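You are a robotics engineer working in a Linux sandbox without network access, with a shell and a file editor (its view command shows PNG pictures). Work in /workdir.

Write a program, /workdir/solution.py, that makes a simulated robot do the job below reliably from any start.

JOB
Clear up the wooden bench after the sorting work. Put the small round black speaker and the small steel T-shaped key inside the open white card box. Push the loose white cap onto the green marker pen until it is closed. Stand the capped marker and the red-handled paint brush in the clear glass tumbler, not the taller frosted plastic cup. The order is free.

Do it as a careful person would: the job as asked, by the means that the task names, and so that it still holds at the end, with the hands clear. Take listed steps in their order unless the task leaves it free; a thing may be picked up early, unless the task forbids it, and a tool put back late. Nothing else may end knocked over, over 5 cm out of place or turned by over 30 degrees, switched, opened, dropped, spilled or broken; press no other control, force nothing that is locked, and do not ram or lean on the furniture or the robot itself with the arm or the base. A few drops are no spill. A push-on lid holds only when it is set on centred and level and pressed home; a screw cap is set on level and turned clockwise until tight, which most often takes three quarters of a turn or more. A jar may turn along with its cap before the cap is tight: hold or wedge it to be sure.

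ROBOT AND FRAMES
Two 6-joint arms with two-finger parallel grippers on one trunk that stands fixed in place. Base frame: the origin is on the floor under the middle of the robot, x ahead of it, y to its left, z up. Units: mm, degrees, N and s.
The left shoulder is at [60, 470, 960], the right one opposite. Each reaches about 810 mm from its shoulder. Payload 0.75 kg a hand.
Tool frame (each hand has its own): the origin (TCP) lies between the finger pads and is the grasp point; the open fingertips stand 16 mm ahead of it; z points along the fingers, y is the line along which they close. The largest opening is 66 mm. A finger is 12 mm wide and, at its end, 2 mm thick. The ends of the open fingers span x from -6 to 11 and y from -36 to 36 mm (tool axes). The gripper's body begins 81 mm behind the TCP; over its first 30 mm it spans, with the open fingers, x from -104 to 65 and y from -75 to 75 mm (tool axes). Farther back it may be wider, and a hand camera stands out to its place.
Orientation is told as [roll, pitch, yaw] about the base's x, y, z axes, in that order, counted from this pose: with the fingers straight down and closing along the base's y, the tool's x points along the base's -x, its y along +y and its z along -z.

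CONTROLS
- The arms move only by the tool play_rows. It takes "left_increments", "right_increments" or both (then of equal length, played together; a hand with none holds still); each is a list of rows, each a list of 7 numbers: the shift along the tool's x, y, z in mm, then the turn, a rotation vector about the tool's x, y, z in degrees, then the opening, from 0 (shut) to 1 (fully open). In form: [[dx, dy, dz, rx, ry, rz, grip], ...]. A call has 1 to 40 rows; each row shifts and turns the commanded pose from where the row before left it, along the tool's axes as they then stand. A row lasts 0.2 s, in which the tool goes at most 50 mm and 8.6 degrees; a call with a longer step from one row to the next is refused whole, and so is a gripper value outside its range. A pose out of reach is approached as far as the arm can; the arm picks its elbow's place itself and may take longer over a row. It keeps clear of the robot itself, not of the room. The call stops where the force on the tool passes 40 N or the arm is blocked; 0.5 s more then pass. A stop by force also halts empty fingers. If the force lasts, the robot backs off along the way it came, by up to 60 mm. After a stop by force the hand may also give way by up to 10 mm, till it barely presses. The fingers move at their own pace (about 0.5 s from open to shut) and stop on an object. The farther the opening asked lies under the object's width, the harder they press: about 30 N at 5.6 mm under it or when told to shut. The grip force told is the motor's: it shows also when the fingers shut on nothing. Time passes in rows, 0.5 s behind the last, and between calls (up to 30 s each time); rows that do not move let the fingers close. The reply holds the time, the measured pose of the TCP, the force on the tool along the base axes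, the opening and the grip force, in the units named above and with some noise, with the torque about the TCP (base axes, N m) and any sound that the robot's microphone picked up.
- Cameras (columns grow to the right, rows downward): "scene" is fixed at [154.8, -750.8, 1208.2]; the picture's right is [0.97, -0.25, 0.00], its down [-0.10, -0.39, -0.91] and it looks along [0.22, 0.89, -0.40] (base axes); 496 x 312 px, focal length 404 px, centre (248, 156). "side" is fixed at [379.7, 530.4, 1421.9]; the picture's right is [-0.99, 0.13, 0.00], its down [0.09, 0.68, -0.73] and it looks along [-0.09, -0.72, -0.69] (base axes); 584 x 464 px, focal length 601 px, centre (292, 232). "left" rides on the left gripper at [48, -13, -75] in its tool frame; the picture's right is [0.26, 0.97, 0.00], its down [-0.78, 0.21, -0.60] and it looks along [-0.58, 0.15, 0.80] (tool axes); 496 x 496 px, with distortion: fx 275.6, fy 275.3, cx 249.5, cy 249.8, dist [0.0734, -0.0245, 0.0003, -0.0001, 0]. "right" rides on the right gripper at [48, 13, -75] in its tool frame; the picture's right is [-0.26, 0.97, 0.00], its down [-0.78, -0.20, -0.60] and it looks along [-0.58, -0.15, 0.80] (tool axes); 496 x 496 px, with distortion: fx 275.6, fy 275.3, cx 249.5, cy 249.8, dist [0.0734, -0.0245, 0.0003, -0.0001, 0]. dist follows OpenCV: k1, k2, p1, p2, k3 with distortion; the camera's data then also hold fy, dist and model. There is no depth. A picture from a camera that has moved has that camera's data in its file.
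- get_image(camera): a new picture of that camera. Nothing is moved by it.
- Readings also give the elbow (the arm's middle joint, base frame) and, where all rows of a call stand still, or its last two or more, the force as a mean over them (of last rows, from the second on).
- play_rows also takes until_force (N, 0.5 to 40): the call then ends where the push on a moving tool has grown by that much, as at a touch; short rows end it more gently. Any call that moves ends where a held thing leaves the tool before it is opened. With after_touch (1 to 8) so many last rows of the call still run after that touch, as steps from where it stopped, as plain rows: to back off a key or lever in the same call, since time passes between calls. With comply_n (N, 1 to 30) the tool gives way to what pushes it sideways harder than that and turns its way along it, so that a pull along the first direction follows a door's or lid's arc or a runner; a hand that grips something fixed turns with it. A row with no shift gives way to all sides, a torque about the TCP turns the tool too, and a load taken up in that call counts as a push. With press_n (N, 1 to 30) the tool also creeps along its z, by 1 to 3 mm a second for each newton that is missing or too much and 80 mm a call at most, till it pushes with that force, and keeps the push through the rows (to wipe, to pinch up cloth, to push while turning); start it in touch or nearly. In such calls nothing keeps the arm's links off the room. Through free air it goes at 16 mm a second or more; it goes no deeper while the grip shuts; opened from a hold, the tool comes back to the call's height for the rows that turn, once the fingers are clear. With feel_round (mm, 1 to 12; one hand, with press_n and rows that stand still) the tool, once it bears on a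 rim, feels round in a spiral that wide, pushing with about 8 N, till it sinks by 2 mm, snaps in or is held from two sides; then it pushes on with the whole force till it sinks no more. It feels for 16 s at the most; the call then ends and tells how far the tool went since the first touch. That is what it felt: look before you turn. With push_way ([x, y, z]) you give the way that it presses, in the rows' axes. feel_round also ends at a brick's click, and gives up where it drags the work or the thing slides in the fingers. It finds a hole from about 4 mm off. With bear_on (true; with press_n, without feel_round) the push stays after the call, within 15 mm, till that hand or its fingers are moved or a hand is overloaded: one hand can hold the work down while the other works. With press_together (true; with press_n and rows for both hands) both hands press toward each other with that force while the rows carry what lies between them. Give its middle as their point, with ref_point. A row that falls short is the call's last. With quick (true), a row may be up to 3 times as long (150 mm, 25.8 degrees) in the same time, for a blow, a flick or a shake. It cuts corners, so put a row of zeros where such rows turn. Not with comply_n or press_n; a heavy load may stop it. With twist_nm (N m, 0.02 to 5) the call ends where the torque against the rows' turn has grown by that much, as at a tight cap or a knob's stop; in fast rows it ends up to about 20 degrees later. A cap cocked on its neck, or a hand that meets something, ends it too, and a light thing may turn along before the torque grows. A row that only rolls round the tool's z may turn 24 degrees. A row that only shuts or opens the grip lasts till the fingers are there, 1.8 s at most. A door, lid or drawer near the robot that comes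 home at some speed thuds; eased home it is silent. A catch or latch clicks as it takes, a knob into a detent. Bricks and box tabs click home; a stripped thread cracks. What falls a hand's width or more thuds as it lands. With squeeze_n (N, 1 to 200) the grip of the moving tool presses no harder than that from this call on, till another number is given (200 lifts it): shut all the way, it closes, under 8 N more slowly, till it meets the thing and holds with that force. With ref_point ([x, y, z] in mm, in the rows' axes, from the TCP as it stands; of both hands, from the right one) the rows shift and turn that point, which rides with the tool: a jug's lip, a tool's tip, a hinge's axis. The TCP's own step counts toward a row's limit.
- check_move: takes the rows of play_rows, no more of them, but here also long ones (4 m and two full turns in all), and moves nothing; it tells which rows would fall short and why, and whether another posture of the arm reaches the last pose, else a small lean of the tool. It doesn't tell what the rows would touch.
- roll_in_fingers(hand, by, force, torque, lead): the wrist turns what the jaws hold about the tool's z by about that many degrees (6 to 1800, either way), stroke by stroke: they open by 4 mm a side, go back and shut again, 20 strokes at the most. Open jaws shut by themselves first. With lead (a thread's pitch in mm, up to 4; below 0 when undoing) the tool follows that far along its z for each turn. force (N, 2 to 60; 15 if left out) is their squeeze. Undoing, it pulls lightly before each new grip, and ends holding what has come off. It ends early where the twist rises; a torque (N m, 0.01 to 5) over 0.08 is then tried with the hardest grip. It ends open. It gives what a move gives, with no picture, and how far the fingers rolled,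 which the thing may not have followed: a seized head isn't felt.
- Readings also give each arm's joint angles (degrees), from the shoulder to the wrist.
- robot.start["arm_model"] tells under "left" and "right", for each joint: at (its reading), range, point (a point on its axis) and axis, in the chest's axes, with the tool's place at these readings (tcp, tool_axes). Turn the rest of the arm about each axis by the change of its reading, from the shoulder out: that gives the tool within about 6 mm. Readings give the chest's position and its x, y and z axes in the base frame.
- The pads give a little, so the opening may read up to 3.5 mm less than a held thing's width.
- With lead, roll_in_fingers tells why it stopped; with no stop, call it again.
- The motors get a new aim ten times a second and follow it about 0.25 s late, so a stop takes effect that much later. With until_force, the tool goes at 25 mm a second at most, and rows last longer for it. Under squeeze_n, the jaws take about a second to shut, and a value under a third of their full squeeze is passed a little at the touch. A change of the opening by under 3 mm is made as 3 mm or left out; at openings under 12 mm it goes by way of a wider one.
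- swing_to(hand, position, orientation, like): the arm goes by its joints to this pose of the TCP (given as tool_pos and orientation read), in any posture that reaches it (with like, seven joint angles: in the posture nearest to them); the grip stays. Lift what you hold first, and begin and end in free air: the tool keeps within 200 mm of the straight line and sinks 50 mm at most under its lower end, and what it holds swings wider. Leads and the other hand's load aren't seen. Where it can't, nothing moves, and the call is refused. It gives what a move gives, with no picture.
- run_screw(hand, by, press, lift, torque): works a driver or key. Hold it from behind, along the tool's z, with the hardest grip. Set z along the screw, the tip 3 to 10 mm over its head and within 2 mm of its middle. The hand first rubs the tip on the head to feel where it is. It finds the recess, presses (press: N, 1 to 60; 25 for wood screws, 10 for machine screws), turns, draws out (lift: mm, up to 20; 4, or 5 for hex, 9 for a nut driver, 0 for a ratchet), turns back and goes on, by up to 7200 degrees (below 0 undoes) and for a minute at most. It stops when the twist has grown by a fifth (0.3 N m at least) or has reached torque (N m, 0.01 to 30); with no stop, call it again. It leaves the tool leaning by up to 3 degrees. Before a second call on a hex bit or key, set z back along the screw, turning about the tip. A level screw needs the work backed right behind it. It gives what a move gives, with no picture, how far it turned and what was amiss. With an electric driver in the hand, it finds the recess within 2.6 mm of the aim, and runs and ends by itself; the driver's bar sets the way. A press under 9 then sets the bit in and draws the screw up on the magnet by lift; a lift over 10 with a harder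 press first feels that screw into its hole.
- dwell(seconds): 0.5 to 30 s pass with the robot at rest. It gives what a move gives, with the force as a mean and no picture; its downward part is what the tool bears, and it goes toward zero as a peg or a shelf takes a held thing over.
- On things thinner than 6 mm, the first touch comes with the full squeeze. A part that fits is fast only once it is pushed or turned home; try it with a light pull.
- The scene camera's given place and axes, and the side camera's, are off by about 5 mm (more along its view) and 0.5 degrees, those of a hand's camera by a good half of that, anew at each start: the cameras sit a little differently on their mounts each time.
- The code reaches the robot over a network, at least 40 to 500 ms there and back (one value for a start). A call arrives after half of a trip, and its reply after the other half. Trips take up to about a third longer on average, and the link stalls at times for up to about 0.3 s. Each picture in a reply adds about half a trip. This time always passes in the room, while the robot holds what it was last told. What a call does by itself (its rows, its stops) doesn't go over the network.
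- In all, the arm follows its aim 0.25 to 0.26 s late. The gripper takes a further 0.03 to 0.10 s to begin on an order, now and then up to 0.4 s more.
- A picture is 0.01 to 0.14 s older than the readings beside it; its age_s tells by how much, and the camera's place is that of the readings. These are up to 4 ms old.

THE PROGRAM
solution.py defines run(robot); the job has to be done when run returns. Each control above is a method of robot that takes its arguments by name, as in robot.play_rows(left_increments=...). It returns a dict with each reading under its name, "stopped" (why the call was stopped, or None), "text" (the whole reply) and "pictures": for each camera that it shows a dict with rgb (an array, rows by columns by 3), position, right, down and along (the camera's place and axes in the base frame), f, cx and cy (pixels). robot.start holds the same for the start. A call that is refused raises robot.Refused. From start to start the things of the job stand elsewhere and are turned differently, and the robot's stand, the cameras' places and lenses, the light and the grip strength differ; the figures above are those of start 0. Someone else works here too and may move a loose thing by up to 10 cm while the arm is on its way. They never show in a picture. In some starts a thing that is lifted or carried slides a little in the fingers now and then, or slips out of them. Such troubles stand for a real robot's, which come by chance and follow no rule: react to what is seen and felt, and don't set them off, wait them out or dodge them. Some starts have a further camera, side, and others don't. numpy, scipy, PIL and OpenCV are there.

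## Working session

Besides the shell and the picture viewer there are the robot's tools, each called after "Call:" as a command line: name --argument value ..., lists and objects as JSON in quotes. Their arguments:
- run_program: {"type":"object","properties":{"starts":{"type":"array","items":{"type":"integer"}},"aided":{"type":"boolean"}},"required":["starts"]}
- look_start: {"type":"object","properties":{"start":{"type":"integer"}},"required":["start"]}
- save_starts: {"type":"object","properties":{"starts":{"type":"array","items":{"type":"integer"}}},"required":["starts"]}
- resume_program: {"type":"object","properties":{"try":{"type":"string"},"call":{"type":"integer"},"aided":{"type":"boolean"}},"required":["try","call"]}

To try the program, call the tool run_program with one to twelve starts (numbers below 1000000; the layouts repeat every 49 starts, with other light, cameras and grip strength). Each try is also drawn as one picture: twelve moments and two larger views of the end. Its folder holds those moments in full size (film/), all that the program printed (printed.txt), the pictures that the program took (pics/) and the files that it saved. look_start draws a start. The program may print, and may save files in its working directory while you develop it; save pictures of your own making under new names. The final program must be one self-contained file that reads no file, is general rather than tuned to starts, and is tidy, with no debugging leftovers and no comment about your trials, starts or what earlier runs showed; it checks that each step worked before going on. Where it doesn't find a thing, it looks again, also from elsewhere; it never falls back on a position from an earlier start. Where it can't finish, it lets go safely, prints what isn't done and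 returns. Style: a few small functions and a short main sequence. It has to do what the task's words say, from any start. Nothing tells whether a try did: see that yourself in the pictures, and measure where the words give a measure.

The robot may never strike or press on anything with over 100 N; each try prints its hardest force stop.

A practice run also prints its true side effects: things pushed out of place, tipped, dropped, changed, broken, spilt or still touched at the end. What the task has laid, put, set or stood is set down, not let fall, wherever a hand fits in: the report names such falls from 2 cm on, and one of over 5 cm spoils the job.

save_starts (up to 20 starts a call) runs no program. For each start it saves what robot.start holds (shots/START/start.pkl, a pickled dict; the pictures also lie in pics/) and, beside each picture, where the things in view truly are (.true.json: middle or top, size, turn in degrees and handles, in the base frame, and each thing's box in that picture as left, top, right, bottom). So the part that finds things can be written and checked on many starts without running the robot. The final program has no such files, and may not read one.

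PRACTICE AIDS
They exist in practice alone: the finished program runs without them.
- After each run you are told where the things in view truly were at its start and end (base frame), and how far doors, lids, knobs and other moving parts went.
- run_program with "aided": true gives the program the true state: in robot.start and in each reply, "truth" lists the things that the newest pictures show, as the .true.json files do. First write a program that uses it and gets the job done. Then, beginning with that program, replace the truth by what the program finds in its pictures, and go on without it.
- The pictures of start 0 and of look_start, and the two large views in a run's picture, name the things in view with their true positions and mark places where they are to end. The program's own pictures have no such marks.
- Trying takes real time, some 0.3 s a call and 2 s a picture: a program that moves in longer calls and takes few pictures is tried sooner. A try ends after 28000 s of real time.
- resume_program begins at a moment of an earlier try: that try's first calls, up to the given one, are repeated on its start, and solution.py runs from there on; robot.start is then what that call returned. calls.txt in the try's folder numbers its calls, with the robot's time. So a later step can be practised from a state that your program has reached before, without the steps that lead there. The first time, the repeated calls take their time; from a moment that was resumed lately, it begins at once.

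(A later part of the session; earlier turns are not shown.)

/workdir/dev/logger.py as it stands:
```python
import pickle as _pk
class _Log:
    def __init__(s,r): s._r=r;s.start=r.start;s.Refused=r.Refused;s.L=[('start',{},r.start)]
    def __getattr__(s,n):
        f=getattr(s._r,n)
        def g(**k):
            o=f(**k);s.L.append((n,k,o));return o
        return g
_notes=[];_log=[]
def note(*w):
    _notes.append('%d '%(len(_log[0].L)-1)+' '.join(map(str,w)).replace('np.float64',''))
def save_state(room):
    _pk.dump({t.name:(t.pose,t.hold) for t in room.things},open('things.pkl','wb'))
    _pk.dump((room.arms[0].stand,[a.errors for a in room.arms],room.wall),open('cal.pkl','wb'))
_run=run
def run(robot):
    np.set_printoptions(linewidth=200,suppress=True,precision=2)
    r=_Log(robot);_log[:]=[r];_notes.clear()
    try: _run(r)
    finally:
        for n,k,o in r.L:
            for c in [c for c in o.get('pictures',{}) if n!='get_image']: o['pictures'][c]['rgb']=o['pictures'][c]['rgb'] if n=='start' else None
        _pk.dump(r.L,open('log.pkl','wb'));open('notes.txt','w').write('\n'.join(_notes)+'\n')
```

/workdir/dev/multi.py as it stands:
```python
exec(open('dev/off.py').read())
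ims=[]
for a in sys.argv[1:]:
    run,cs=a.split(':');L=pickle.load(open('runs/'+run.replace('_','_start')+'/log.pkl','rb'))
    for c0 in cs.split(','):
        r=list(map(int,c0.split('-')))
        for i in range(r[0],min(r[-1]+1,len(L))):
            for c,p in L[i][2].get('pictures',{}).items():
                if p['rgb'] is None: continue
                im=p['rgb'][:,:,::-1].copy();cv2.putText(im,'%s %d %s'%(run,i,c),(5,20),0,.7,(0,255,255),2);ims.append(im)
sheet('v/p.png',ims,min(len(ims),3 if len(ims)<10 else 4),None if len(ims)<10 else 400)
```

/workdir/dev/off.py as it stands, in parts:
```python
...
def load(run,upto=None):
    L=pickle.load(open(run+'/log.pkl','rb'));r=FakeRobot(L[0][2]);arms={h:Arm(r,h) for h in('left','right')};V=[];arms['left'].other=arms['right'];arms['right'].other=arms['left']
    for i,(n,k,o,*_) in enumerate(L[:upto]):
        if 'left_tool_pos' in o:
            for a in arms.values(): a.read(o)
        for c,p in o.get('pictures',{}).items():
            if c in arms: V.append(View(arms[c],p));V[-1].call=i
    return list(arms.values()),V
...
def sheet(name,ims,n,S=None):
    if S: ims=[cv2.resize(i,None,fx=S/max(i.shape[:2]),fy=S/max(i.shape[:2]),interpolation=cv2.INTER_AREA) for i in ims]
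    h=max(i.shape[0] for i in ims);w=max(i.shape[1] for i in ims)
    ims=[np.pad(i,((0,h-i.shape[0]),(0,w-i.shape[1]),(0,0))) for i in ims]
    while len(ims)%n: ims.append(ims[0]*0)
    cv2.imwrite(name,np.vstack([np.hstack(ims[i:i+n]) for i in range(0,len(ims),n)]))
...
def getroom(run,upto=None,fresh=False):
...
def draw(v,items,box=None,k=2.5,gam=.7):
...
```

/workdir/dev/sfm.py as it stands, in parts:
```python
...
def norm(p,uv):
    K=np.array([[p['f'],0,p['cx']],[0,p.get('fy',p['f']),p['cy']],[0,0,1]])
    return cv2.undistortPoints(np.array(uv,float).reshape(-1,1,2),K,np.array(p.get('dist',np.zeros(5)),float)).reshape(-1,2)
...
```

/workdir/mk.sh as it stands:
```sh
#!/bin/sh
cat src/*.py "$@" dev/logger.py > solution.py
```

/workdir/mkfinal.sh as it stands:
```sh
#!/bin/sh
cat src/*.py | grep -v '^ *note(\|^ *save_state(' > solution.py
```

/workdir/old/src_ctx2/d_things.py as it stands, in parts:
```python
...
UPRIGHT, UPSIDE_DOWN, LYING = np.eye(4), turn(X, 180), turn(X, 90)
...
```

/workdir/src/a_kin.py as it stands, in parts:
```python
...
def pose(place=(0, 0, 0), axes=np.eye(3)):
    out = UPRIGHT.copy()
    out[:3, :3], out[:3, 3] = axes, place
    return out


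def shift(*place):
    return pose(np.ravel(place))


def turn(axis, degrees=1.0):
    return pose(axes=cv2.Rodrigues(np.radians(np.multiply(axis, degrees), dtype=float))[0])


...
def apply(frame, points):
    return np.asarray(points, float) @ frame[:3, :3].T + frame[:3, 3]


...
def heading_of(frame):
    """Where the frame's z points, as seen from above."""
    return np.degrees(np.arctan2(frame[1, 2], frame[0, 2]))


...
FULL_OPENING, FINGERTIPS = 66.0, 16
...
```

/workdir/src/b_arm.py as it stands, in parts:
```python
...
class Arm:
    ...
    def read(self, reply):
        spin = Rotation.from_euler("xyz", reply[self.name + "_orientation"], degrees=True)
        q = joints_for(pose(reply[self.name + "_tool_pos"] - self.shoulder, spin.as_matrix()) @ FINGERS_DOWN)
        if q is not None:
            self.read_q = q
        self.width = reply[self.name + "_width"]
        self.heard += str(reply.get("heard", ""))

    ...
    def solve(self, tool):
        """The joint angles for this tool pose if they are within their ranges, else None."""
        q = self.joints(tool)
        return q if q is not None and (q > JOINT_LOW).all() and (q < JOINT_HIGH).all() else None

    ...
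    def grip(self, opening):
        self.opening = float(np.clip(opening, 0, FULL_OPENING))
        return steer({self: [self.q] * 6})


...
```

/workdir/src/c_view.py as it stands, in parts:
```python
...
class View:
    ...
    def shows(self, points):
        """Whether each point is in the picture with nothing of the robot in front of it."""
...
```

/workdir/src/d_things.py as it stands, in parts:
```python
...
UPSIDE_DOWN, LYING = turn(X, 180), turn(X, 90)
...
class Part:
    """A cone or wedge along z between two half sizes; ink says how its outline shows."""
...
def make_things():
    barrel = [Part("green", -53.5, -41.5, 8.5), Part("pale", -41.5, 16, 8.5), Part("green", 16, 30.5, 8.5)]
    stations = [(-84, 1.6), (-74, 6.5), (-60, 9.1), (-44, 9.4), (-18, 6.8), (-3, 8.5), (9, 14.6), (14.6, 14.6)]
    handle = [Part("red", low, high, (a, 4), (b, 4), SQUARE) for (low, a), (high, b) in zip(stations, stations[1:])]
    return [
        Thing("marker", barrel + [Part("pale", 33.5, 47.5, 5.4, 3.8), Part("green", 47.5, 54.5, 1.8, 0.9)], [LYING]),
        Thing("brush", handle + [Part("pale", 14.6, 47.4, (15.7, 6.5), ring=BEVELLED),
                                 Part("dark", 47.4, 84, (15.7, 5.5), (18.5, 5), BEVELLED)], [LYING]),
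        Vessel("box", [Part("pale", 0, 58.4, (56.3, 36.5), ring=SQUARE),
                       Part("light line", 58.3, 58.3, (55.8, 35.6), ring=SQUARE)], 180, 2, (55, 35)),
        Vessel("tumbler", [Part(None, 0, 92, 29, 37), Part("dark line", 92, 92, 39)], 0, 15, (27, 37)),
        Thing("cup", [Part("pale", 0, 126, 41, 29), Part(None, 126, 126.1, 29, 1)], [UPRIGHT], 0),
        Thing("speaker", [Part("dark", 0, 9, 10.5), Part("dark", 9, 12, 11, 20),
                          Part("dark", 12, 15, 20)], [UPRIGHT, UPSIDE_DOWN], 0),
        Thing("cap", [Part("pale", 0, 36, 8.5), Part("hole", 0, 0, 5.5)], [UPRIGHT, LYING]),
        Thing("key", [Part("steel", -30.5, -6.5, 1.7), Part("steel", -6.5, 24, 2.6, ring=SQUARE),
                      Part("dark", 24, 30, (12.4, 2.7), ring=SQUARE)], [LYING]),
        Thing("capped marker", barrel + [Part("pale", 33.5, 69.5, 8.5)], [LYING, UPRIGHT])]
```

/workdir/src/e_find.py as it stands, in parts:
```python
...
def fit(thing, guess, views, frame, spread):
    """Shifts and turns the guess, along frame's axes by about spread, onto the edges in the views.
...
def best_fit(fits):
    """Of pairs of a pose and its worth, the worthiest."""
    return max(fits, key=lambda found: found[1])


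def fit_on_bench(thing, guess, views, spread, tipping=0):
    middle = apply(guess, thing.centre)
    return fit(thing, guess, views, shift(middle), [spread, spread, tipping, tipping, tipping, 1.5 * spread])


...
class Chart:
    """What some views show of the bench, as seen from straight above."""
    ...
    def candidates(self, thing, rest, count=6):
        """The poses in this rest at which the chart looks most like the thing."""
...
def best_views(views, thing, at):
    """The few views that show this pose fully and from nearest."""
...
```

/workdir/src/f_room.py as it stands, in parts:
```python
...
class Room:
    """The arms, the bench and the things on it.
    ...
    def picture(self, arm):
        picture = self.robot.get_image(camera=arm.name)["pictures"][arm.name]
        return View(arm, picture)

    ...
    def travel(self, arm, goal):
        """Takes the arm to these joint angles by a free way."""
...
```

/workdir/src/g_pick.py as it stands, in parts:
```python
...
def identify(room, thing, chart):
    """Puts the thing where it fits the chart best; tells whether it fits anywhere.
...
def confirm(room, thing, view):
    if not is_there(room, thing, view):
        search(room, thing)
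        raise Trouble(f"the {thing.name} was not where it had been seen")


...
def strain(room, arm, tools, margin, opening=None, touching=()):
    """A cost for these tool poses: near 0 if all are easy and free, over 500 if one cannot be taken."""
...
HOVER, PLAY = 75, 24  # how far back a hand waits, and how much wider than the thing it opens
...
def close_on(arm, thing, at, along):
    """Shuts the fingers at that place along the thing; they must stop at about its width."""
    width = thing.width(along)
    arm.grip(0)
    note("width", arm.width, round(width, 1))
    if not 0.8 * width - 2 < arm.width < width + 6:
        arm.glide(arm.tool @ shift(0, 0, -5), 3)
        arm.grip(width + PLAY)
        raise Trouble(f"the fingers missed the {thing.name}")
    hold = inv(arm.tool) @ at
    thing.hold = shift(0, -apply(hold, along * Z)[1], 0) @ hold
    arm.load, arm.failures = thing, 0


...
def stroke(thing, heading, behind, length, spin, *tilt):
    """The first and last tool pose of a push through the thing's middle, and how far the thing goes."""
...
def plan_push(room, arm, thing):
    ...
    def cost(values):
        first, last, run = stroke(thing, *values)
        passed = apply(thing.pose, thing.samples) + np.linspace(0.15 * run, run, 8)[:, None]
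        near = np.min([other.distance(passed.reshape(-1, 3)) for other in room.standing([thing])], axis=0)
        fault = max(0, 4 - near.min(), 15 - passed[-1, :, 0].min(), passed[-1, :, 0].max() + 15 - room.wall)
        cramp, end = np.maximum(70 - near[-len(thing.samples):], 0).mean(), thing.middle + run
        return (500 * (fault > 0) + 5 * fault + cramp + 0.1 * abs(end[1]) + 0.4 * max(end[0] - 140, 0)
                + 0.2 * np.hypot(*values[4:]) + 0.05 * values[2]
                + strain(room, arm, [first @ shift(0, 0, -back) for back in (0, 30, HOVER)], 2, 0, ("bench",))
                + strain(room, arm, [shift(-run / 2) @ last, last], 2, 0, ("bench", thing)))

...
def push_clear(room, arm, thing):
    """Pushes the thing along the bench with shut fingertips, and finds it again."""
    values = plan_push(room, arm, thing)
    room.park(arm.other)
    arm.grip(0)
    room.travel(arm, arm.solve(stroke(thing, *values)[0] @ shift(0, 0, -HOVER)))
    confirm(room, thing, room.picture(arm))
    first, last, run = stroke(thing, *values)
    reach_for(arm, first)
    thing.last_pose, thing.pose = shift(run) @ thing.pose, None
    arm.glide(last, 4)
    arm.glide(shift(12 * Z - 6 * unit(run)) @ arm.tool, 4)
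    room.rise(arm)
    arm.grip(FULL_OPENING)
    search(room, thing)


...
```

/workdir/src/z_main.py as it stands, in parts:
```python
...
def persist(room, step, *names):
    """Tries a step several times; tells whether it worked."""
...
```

View /workdir/v/p.png

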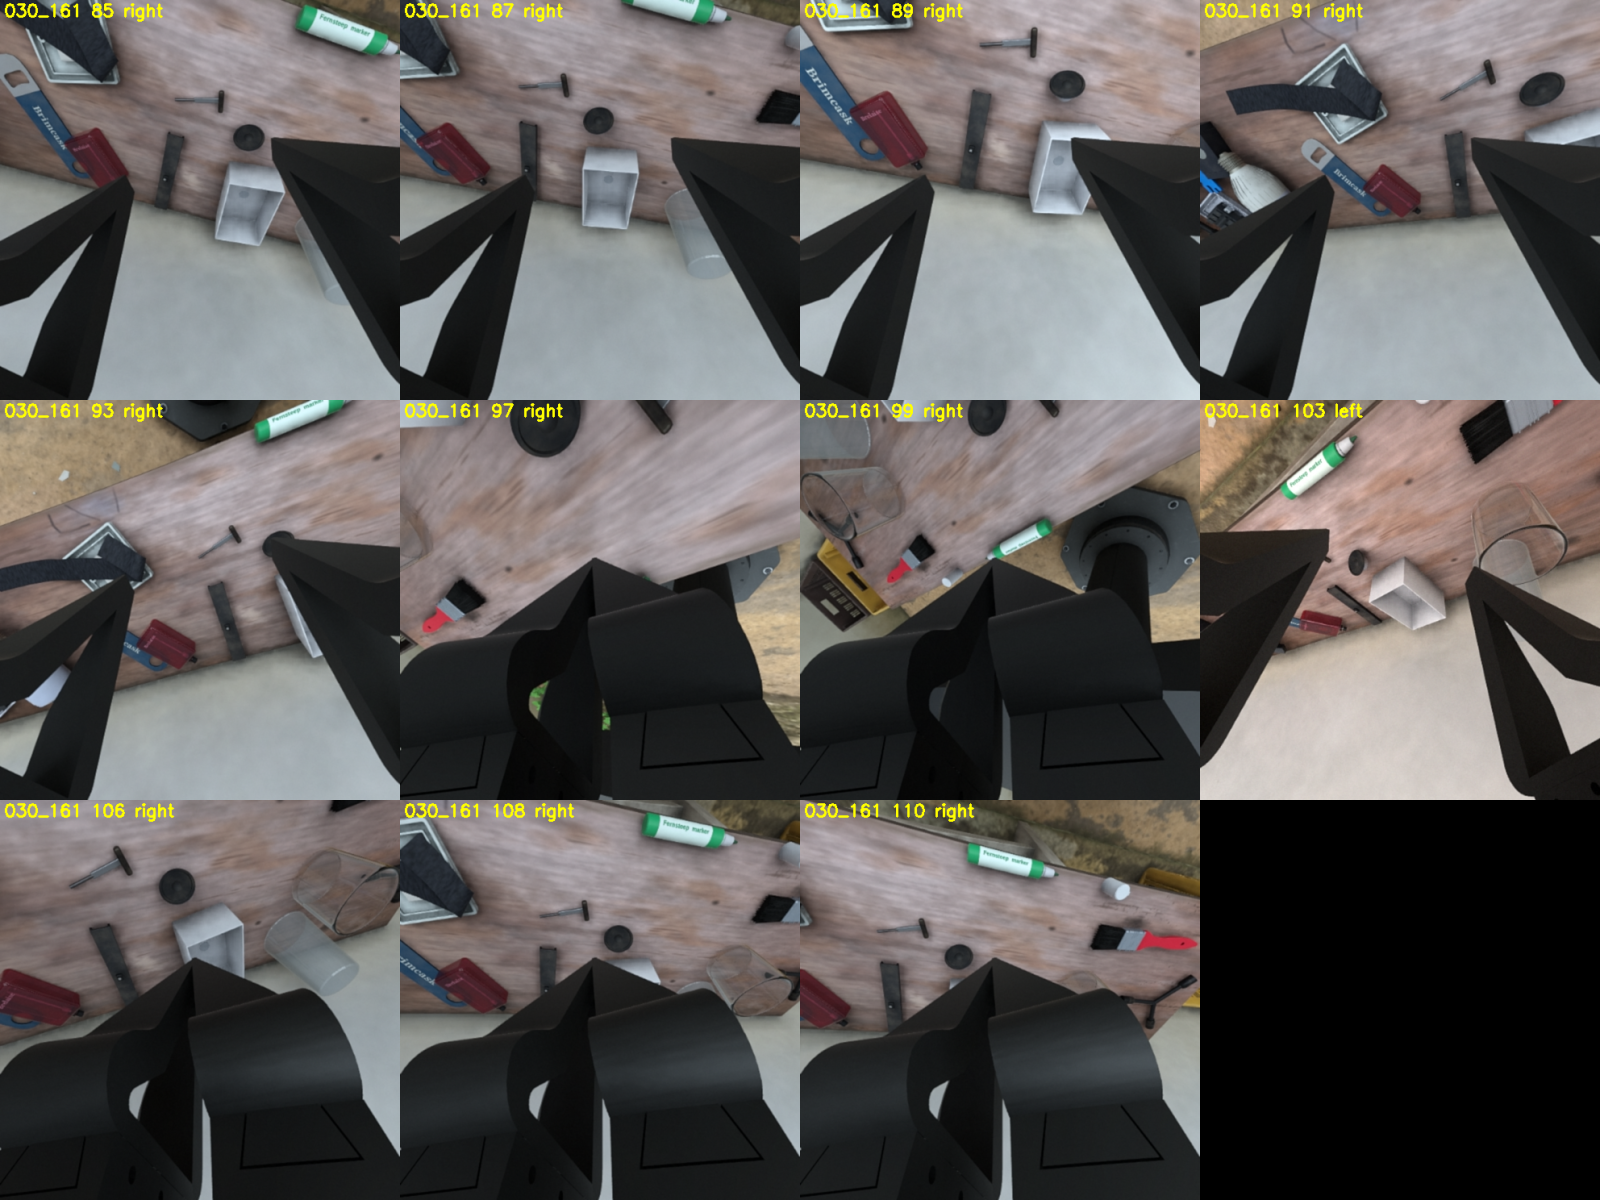

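```bash
cd /workdir; export OMP_NUM_THREADS=1; python3 - <<'E'
def sub(f,a,b):
    s=open(f).read();assert s.count(a)==1,(f,a,s.count(a));open(f,'w').write(s.replace(a,b))
sub('src/d_things.py',"[UPRIGHT, UPSIDE_DOWN], 0),","[UPRIGHT, UPSIDE_DOWN, turn(X, 52)]),")
sub('src/g_pick.py','''        fault = max(0, 4 - near.min(), 15 - passed[-1, :, 0].min(), passed[-1, :, 0].max() + 15 - room.wall)
''','''        depths = np.r_[passed[-1, :, 0], apply(first, FINGERTIPS * Z)[0]]
        fault = max(0, 4 - near.min(), 12 - depths.min(), depths.max() + 15 - room.wall)
''')
sub('src/g_pick.py','''    arm.grip(0)
    room.travel(arm, arm.solve(stroke(thing, *values)[0] @ shift(0, 0, -HOVER)))
    confirm(room, thing, room.picture(arm))
    first, last, run = stroke(thing, *values)
''','''    room.travel(arm, arm.solve(stroke(thing, *values)[0] @ shift(0, 0, -HOVER)))
    confirm(room, thing, room.picture(arm))
    first, last, run = stroke(thing, *values)
    arm.grip(0)
''')
sub('src/g_pick.py','''                + strain(room, arm, [first @ shift(0, 0, -back) for back in (0, 30, HOVER)], 2, 0, ("bench",))
''','''                + strain(room, arm, [first @ shift(0, 0, -HOVER)], 0, FULL_OPENING)
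                + strain(room, arm, [first @ shift(0, 0, -30), first], 2, 0, ("bench",))
''')
E
python3 dev/multi.py 030_161:60,62,64,66,69,72,83,114; ls dev
```

```text
an1.py
an2.py
an3.py
an4.py
an5.py
an6.py
an7.py
ba.py
creep.py
dims.py
err1.py
exp2.py
exp3.py
exp4.py
exp5.py
exp6.py
exp7.py
exp8.py
explib.py
fit.py
fit2.py
fl.py
force_push.py
inj_cfg.py
inject.py
joint.py
kin.py
logger.py
meas.py
meas2.py
meas3.py
meas4.py
multi.py
off.py
only_brush.py
only_cap.py
pics.py
probe.py
res.py
sfm.py
slips.py
t_box.py
t_brush.py
t_cal.py
t_dry.py
t_elbow.py
t_find.py
t_hold.py
t_in.py
t_joint.py
t_joint2.py
t_key.py
t_map.py
t_mc.py
t_path.py
t_path2.py
t_plan.py
t_push.py
t_push2.py
tab.py
unused.py
```

View /workdir/runs/030_start161/film.png

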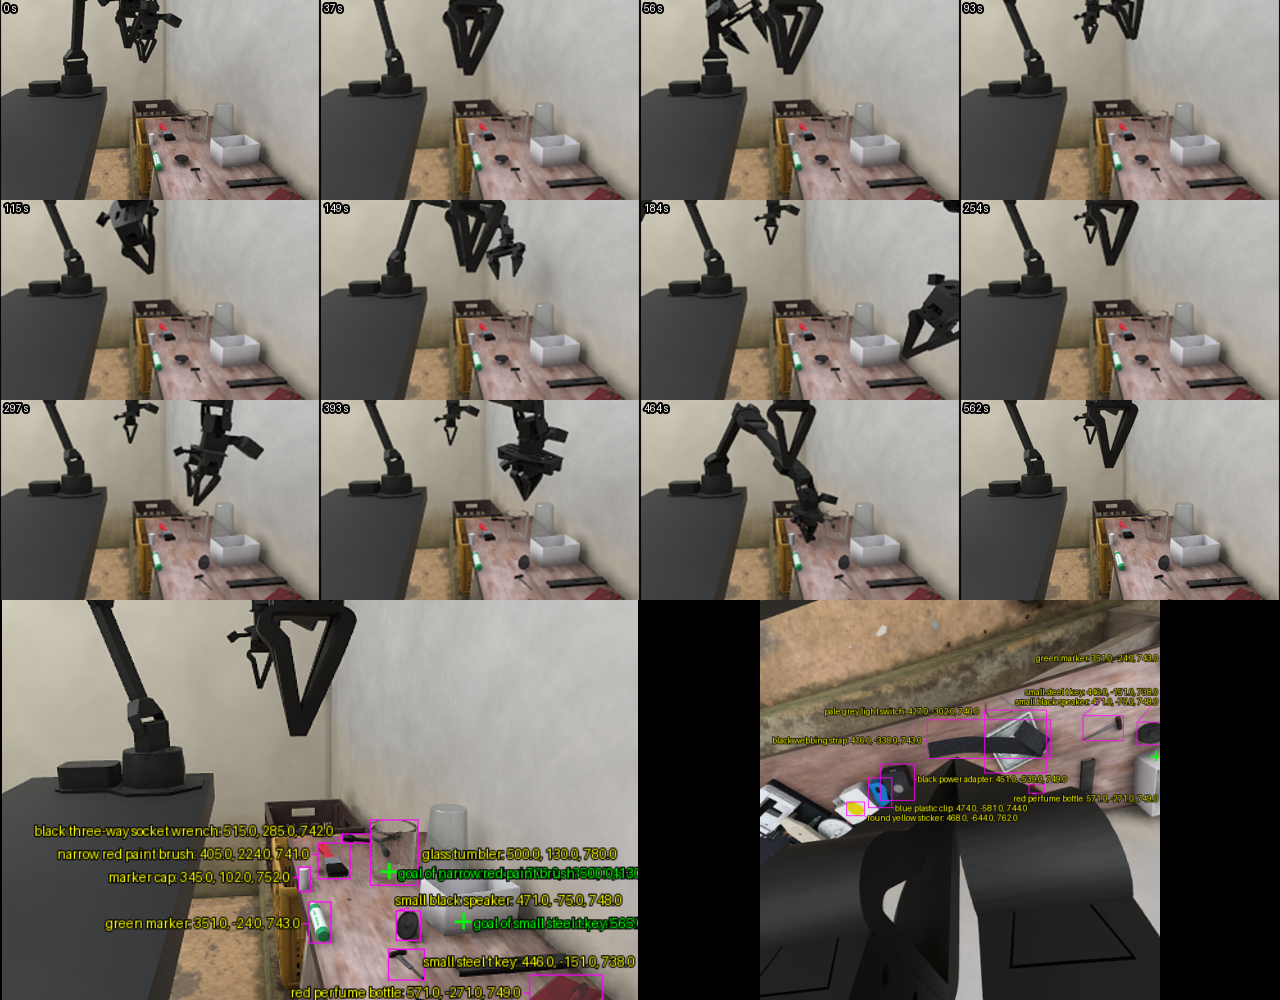

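```bash
cd /workdir; export OMP_NUM_THREADS=1; cat > dev/t_spk.py <<'E'
exec(open('dev/off.py').read())
def note(*w): N.append(w)
for run in sys.argv[1:]:
    N=[];n=int(open(run+'/notes.txt').read().split()[0]);room=getroom(run,n+1);old=pickle.load(open(run+'/things.pkl','rb'))
    room.survey=[v for v in room.survey];t0=time.time()
    for t in room.things:
        if t.name in('marker','brush','box','tumbler','cup'): t.pose=old[t.name][0]
    ch=Chart(room.survey,room.wall);t=room['speaker'];identify(room,t,ch)
    print(run[5:],N[-1][2],round(t.pose[2,2],2),np.round(np.linalg.norm(t.pose[:3,3]-old['speaker'][0][:3,3]),1),round(time.time()-t0),flush=True)
E
python3 dev/t_spk.py runs/028_start15* runs/027_start14* > /tmp/a.txt 2>&1 & python3 dev/t_spk.py runs/028_start16* runs/028_start171 runs/026_start14[0-6] > /tmp/b.txt 2>&1; wait; cat /tmp/a.txt /tmp/b.txt; ./mk.sh
```

```text
028_start151 [0.86] 1.0 0.1 3
028_start154 [0.84] 1.0 0.1 3
028_start156 [0.92] 1.0 0.4 3
028_start157 [0.87] 1.0 0.4 3
028_start158 [0.94] 1.0 0.0 3
028_start159 [0.89] 1.0 0.4 3
027_start145 [0.92] 1.0 0.5 3
027_start147 [0.79] 1.0 0.1 3
027_start148 [0.85] 1.0 0.0 3
027_start149 [0.95] 1.0 0.7 3
028_start160 [0.91] 1.0 0.2 3
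028_start161 [0.82] 1.0 0.4 3
028_start162 [0.84] 1.0 0.4 3
028_start163 [0.93] 1.0 0.0 3
028_start164 [0.86] 1.0 0.3 3
028_start171 [0.75] 1.0 0.0 3
026_start140 [0.86] 1.0 0.1 3
026_start141 [0.93] 1.0 0.2 3
026_start142 [0.88] 1.0 0.4 3
026_start143 [0.68] 1.0 0.4 3
026_start144 [0.93] 1.0 0.5 3
026_start145 [0.96] 1.0 0.1 3
026_start146 [0.81] 1.0 0.3 3
```

Call:
resume_program --try "030_start161" --call 191

```text
start 161: the program ran to its end; ended at 1588 s after 450 calls; force stops 2, the hardest at 46 N; side effects: none; picture: runs/031_start161/film.png
truly, at the start (base frame, mm): small black speaker middle [413.0, -40.0, 742.0], turned 49.0 degrees; white card insert top [565.0, -41.0, 736.0], turned -172.0 degrees; small steel t key middle [439.0, -114.0, 738.0], turned 88.0 degrees; green marker middle [345.0, -25.0, 743.0], turned 0.0 degrees; glass tumbler middle [500.0, 130.0, 780.0], turned -90.0 degrees; narrow red paint brush middle [403.0, 202.0, 741.0], turned -86.0 degrees; marker cap middle [345.0, 102.0, 752.0], turned -90.0 degrees; frosted plastic cup middle [588.0, 110.0, 797.0], turned -90.0 degrees; black three-way socket wrench middle [515.0, 285.0, 742.0], turned -90.0 degrees; white card insert middle [565.0, -41.0, 763.0], turned -172.0 degrees; pale grey light switch middle [427.0, -302.0, 740.0], turned -73.0 degrees; black webbing strap middle [416.0, -338.0, 743.0], its own corners [[414.0, -465.0, 735.0], [406.0, -305.0, 747.0], [387.0, -282.0, 741.0], [384.0, -458.0, 735.0]], 88% lying open; black trim bar middle [570.0, -170.0, 741.0], turned 0.0 degrees
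truly, at the end (base frame, mm): small black speaker middle [471.0, -75.0, 748.0], turned 40.0 degrees; white card insert top [565.0, -41.0, 736.0], turned -172.0 degrees; small steel t key middle [565.0, -29.0, 742.0], turned -12.0 degrees; green marker middle [483.0, 147.0, 800.0], turned 88.0 degrees; glass tumbler middle [500.0, 130.0, 780.0], turned -90.0 degrees; narrow red paint brush middle [523.0, 124.0, 818.0], turned -8.0 degrees; black webbing strap middle [416.0, -338.0, 743.0], its own corners [[414.0, -465.0, 735.0], [406.0, -305.0, 747.0], [387.0, -282.0, 741.0], [384.0, -458.0, 735.0]], 88% lying open; pale grey light switch middle [427.0, -302.0, 740.0], turned -73.0 degrees; marker cap middle [484.0, 147.0, 853.0], turned 168.0 degrees; black power adapter middle [451.0, -539.0, 749.0], turned 176.0 degrees; black three-way socket wrench middle [515.0, 285.0, 742.0], turned -90.0 degrees; big led bulb middle [520.0, -483.0, 765.0], turned -76.0 degrees; blue plastic clip middle [474.0, -581.0, 744.0], turned -178.0 degrees; blue bottle opener middle [546.0, -343.0, 736.0], turned -150.0 degrees; red perfume bottle middle [571.0, -271.0, 749.0], turned 35.0 degrees; round yellow sticker middle [468.0, -644.0, 762.0], its own corners [[455.0, -635.0, 762.0], [459.0, -657.0, 762.0], [485.0, -652.0, 762.0], [481.0, -630.0, 762.0]], 100% lying open
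truly, parts that move: perfume bottle sprayer slides from 0 (shut) to 2 (open) mm: -0 at the start, -0 to -0 on the way, -0 at the end
Trouble: the speaker is not to be seen
Trouble: the speaker is not to be seen
Trouble: the speaker is not to be seen
Trouble: the speaker is not to be seen
Trouble: the speaker is not to be seen
Trouble: the speaker is not to be seen
Trouble: the speaker is not to be seen
Trouble: the speaker is not to be seen
Trouble: the speaker is not to be seen
Not done: speaker in the box
```

```bash
cd /workdir; export OMP_NUM_THREADS=1; cat > /tmp/t.py <<'E'
exec(open('dev/off.py').read())
run='runs/031_start161';n=int(open(run+'/notes.txt').read().split()[0]);room=getroom(run,n+1)
t=room['speaker'];ch=Chart(room.survey,room.wall)
p=apply(room.arms[0].stand,[471,-75,748]);print(p)
for k,rest in enumerate(t.rests):
    for g,l in ch.candidates(t,rest):
        if np.linalg.norm(g[:2,3]-p[:2])<30:
            V=best_views(ch.views,t,g);at,s=fit_on_bench(t,g,V,3);print(k,round(l,2),round(s,2),apply(at,t.centre).round(),round(heading_of(at)))
best=best_fit(fit(t,shift(p)@turn(Z,h)@turn(X,a)@shift(-t.centre),V,shift(p),[4,4,4,10,10,10]) for h in range(0,360,30) for a in (40,60,80))
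for _ in range(5): best=best_fit([best,fit(t,best[0],V,shift(p),[1.5,1.5,1.5,4,4,4])])
at=best[0];print(best[1],apply(at,t.centre),np.degrees(np.arccos(at[2,2])),heading_of(at),apply(at,t.points)[:,2].min())
V=sorted(room.survey,key=lambda v:np.linalg.norm(v.eye-p)/max(v.shows(apply(at,t.samples)).mean(),.01))[:8]
sheet('v/p.png',[draw(v,[(t,at,(0,255,0))],box=35,k=5,gam=.5) for v in V],4)
E
python3 /tmp/t.py
```

```text
[137.06 -80.6   12.84]
0 0.81 0.57 [133. -82.   8.] 0
1 0.81 0.59 [135. -82.   8.] -39
2 0.63 0.65 [130. -84.  13.] -165
0.881578947368421 [131.61 -82.26  13.23] 61.69125596971547 -162.57855544917987 -2.1065265662520325
```

View /workdir/v/p.png

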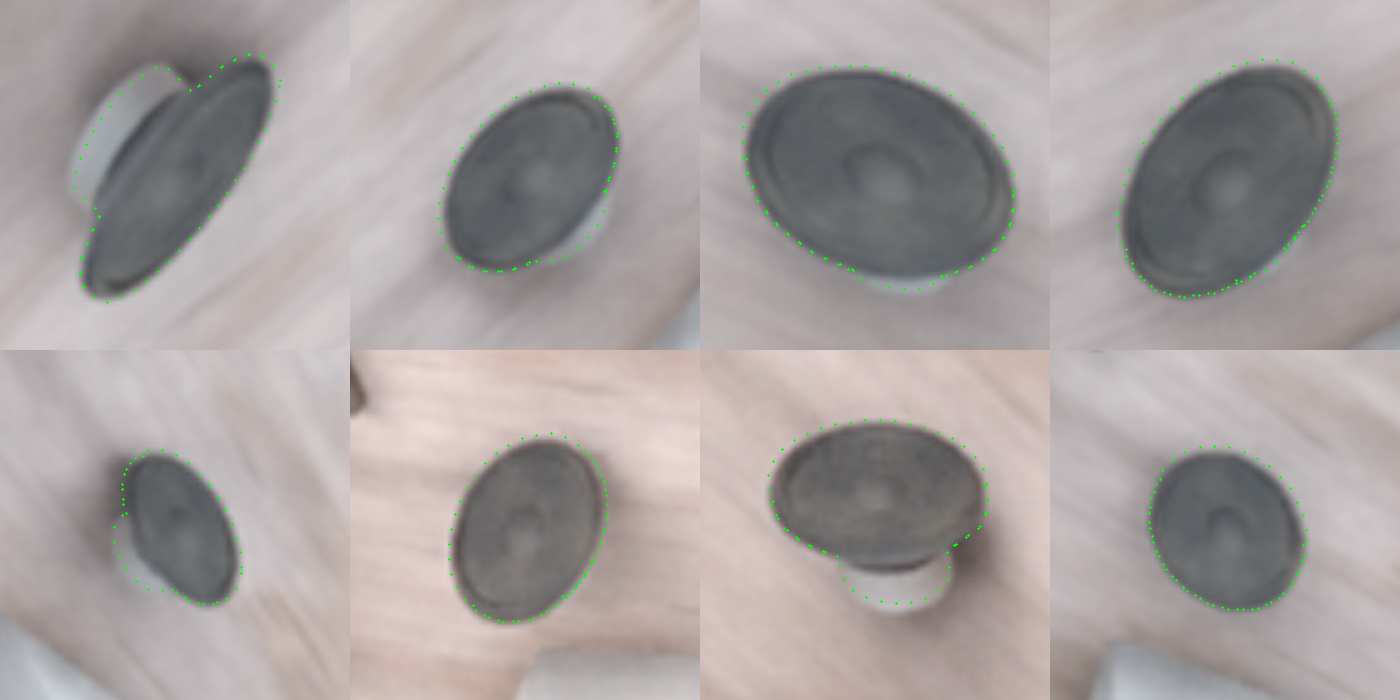

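```bash
cd /workdir; export OMP_NUM_THREADS=1; python3 - <<'E'
def sub(f,a,b):
    s=open(f).read();assert s.count(a)==1,(f,a,s.count(a));open(f,'w').write(s.replace(a,b))
sub('src/d_things.py','''[Part("dark", 0, 9, 10.5), Part("dark", 9, 12, 11, 20),
                          Part("dark", 12, 15, 20)], [UPRIGHT, UPSIDE_DOWN, turn(X, 52)]),''','''[Part(None, 0, 8, 10.5), Part("dark", 8, 13, 11, 19.5),
                          Part("dark", 13, 15, 20)], [UPRIGHT, UPSIDE_DOWN, turn(X, 58)]),''')
E
python3 /tmp/t.py; python3 dev/t_spk.py runs/028_start15* runs/027_start14* > /tmp/a.txt 2>&1 & python3 dev/t_spk.py runs/028_start16* runs/028_start171 runs/026_start14[0-6] > /tmp/b.txt 2>&1; wait; cat /tmp/a.txt /tmp/b.txt | cut -c10- | tr '\n' ';'
```

```text
[137.06 -80.6   12.84]
0 0.81 0.58 [132. -82.   8.] 0
1 0.81 0.58 [135. -82.   8.] -38
2 0.74 0.33 [118. -84.  14.] 9
0.9776357827476039 [132.56 -81.86  12.24] 59.835603375142746 -161.54347426375995 -2.111726010919771
151 [0.9] 1.0 0.3 3;154 [0.87] 1.0 0.7 3;156 [0.92] 1.0 0.3 3;157 [0.92] 1.0 0.4 3;158 [0.94] 1.0 0.2 3;159 [0.9] 1.0 0.4 3;145 [0.94] 1.0 0.5 3;147 [0.8] 1.0 0.2 3;148 [0.87] 1.0 0.7 3;149 [0.95] 1.0 0.3 3;160 [0.91] 1.0 0.4 4;161 [0.88] 1.0 0.1 3;162 [0.88] 1.0 0.1 3;163 [0.89] 1.0 0.3 3;164 [0.91] 1.0 0.6 3;171 [0.7] 1.0 0.4 3;140 [0.83] 1.0 0.4 3;141 [0.93] 1.0 0.1 3;142 [0.83] 1.0 0.2 3;143 [0.68] 1.0 0.6 3;144 [0.89] 1.0 0.1 3;145 [0.93] 1.0 0.2 3;146 [0.8] 1.0 0.2 3;
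```

```bash
cd /workdir; export OMP_NUM_THREADS=1; python3 - <<'E'
def sub(f,a,b):
    s=open(f).read();assert s.count(a)==1,(f,a,s.count(a));open(f,'w').write(s.replace(a,b))
sub('src/d_things.py','''[Part(None, 0, 8, 10.5), Part("dark", 8, 13, 11, 19.5),
                          Part("dark", 13, 15, 20)], [UPRIGHT, UPSIDE_DOWN, turn(X, 58)]),''','''[Part(None, 0, 8, 10.5), Part("dark", 8, 13, 11, 19.5), Part("dark", 13, 15, 20)],
              [UPRIGHT, UPSIDE_DOWN, turn(X, 57), turn(X, -57)], 180),''')
E
python3 /tmp/t.py; cat > dev/only_spk.py <<'E'

def run(robot):
    room = Room(robot)
    persist(room, take_stock)
    print(persist(room, stow, "speaker", "box"))
    persist(room, park_both)
E
./mk.sh dev/only_spk.py
```

```text
[137.06 -80.6   12.84]
0 0.81 0.58 [132. -82.   8.] 0
1 0.81 0.58 [135. -82.   8.] -38
2 0.73 0.38 [118. -85.  14.] 12
3 0.72 0.92 [132. -82.  14.] -162
0.9837662337662337 [132.69 -81.89  13.02] 60.86161509493471 -161.30682117186961 -1.7439400598189412
```

Call:
resume_program --try "030_start161" --call 191

```text
start 161: the program ran to its end; ended at 843 s after 83 calls; force stops 0; side effects: none; picture: runs/032_start161/film.png
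truly, at the start (base frame, mm): small black speaker middle [413.0, -40.0, 742.0], turned 49.0 degrees; white card insert top [565.0, -41.0, 736.0], turned -172.0 degrees; small steel t key middle [439.0, -114.0, 738.0], turned 88.0 degrees; green marker middle [345.0, -25.0, 743.0], turned 0.0 degrees; glass tumbler middle [500.0, 130.0, 780.0], turned -90.0 degrees; narrow red paint brush middle [403.0, 202.0, 741.0], turned -86.0 degrees; marker cap middle [345.0, 102.0, 752.0], turned -90.0 degrees; frosted plastic cup middle [588.0, 110.0, 797.0], turned -90.0 degrees; black three-way socket wrench middle [515.0, 285.0, 742.0], turned -90.0 degrees; white card insert middle [565.0, -41.0, 763.0], turned -172.0 degrees; pale grey light switch middle [427.0, -302.0, 740.0], turned -73.0 degrees; black webbing strap middle [416.0, -338.0, 743.0], its own corners [[414.0, -465.0, 735.0], [406.0, -305.0, 747.0], [387.0, -282.0, 741.0], [384.0, -458.0, 735.0]], 88% lying open; black trim bar middle [570.0, -170.0, 741.0], turned 0.0 degrees
truly, at the end (base frame, mm): small black speaker middle [591.0, -43.0, 746.0], turned -93.0 degrees; white card insert top [565.0, -41.0, 736.0], turned -172.0 degrees; small steel t key middle [446.0, -151.0, 738.0], turned 106.0 degrees; green marker middle [351.0, -24.0, 743.0], turned 1.0 degrees; glass tumbler middle [500.0, 130.0, 780.0], turned -90.0 degrees; narrow red paint brush middle [405.0, 224.0, 741.0], turned -87.0 degrees; black webbing strap middle [416.0, -338.0, 743.0], its own corners [[414.0, -465.0, 735.0], [406.0, -305.0, 747.0], [387.0, -282.0, 741.0], [384.0, -458.0, 735.0]], 88% lying open; pale grey light switch middle [427.0, -302.0, 740.0], turned -73.0 degrees; black power adapter middle [451.0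, -539.0, 749.0], turned 176.0 degrees; big led bulb middle [520.0, -483.0, 765.0], turned -76.0 degrees; black three-way socket wrench middle [515.0, 285.0, 742.0], turned -90.0 degrees; blue plastic clip middle [474.0, -581.0, 744.0], turned -178.0 degrees; blue bottle opener middle [546.0, -343.0, 736.0], turned -150.0 degrees; marker cap middle [345.0, 102.0, 752.0], turned -90.0 degrees; red perfume bottle middle [571.0, -271.0, 749.0], turned 35.0 degrees; round yellow sticker middle [468.0, -644.0, 762.0], its own corners [[455.0, -635.0, 762.0], [459.0, -657.0, 762.0], [485.0, -652.0, 762.0], [481.0, -630.0, 762.0]], 100% lying open
truly, parts that move: perfume bottle sprayer slides from 0 (shut) to 2 (open) mm: -0 at the start, -0 to -0 on the way, -0 at the end
True
```

```bash
cd /workdir; ./mkfinal.sh; python3 dev/unused.py; awk 'length>118' solution.py | head -3; ./mk.sh; cp src/* old/c7/
```

```text
once ['__getitem__']
undefined set()
[(22, 'identify'), (24, 'fit'), (24, 'outline'), (25, 'put_cap_on'), (27, 'route'), (28, 'adjust')]
```

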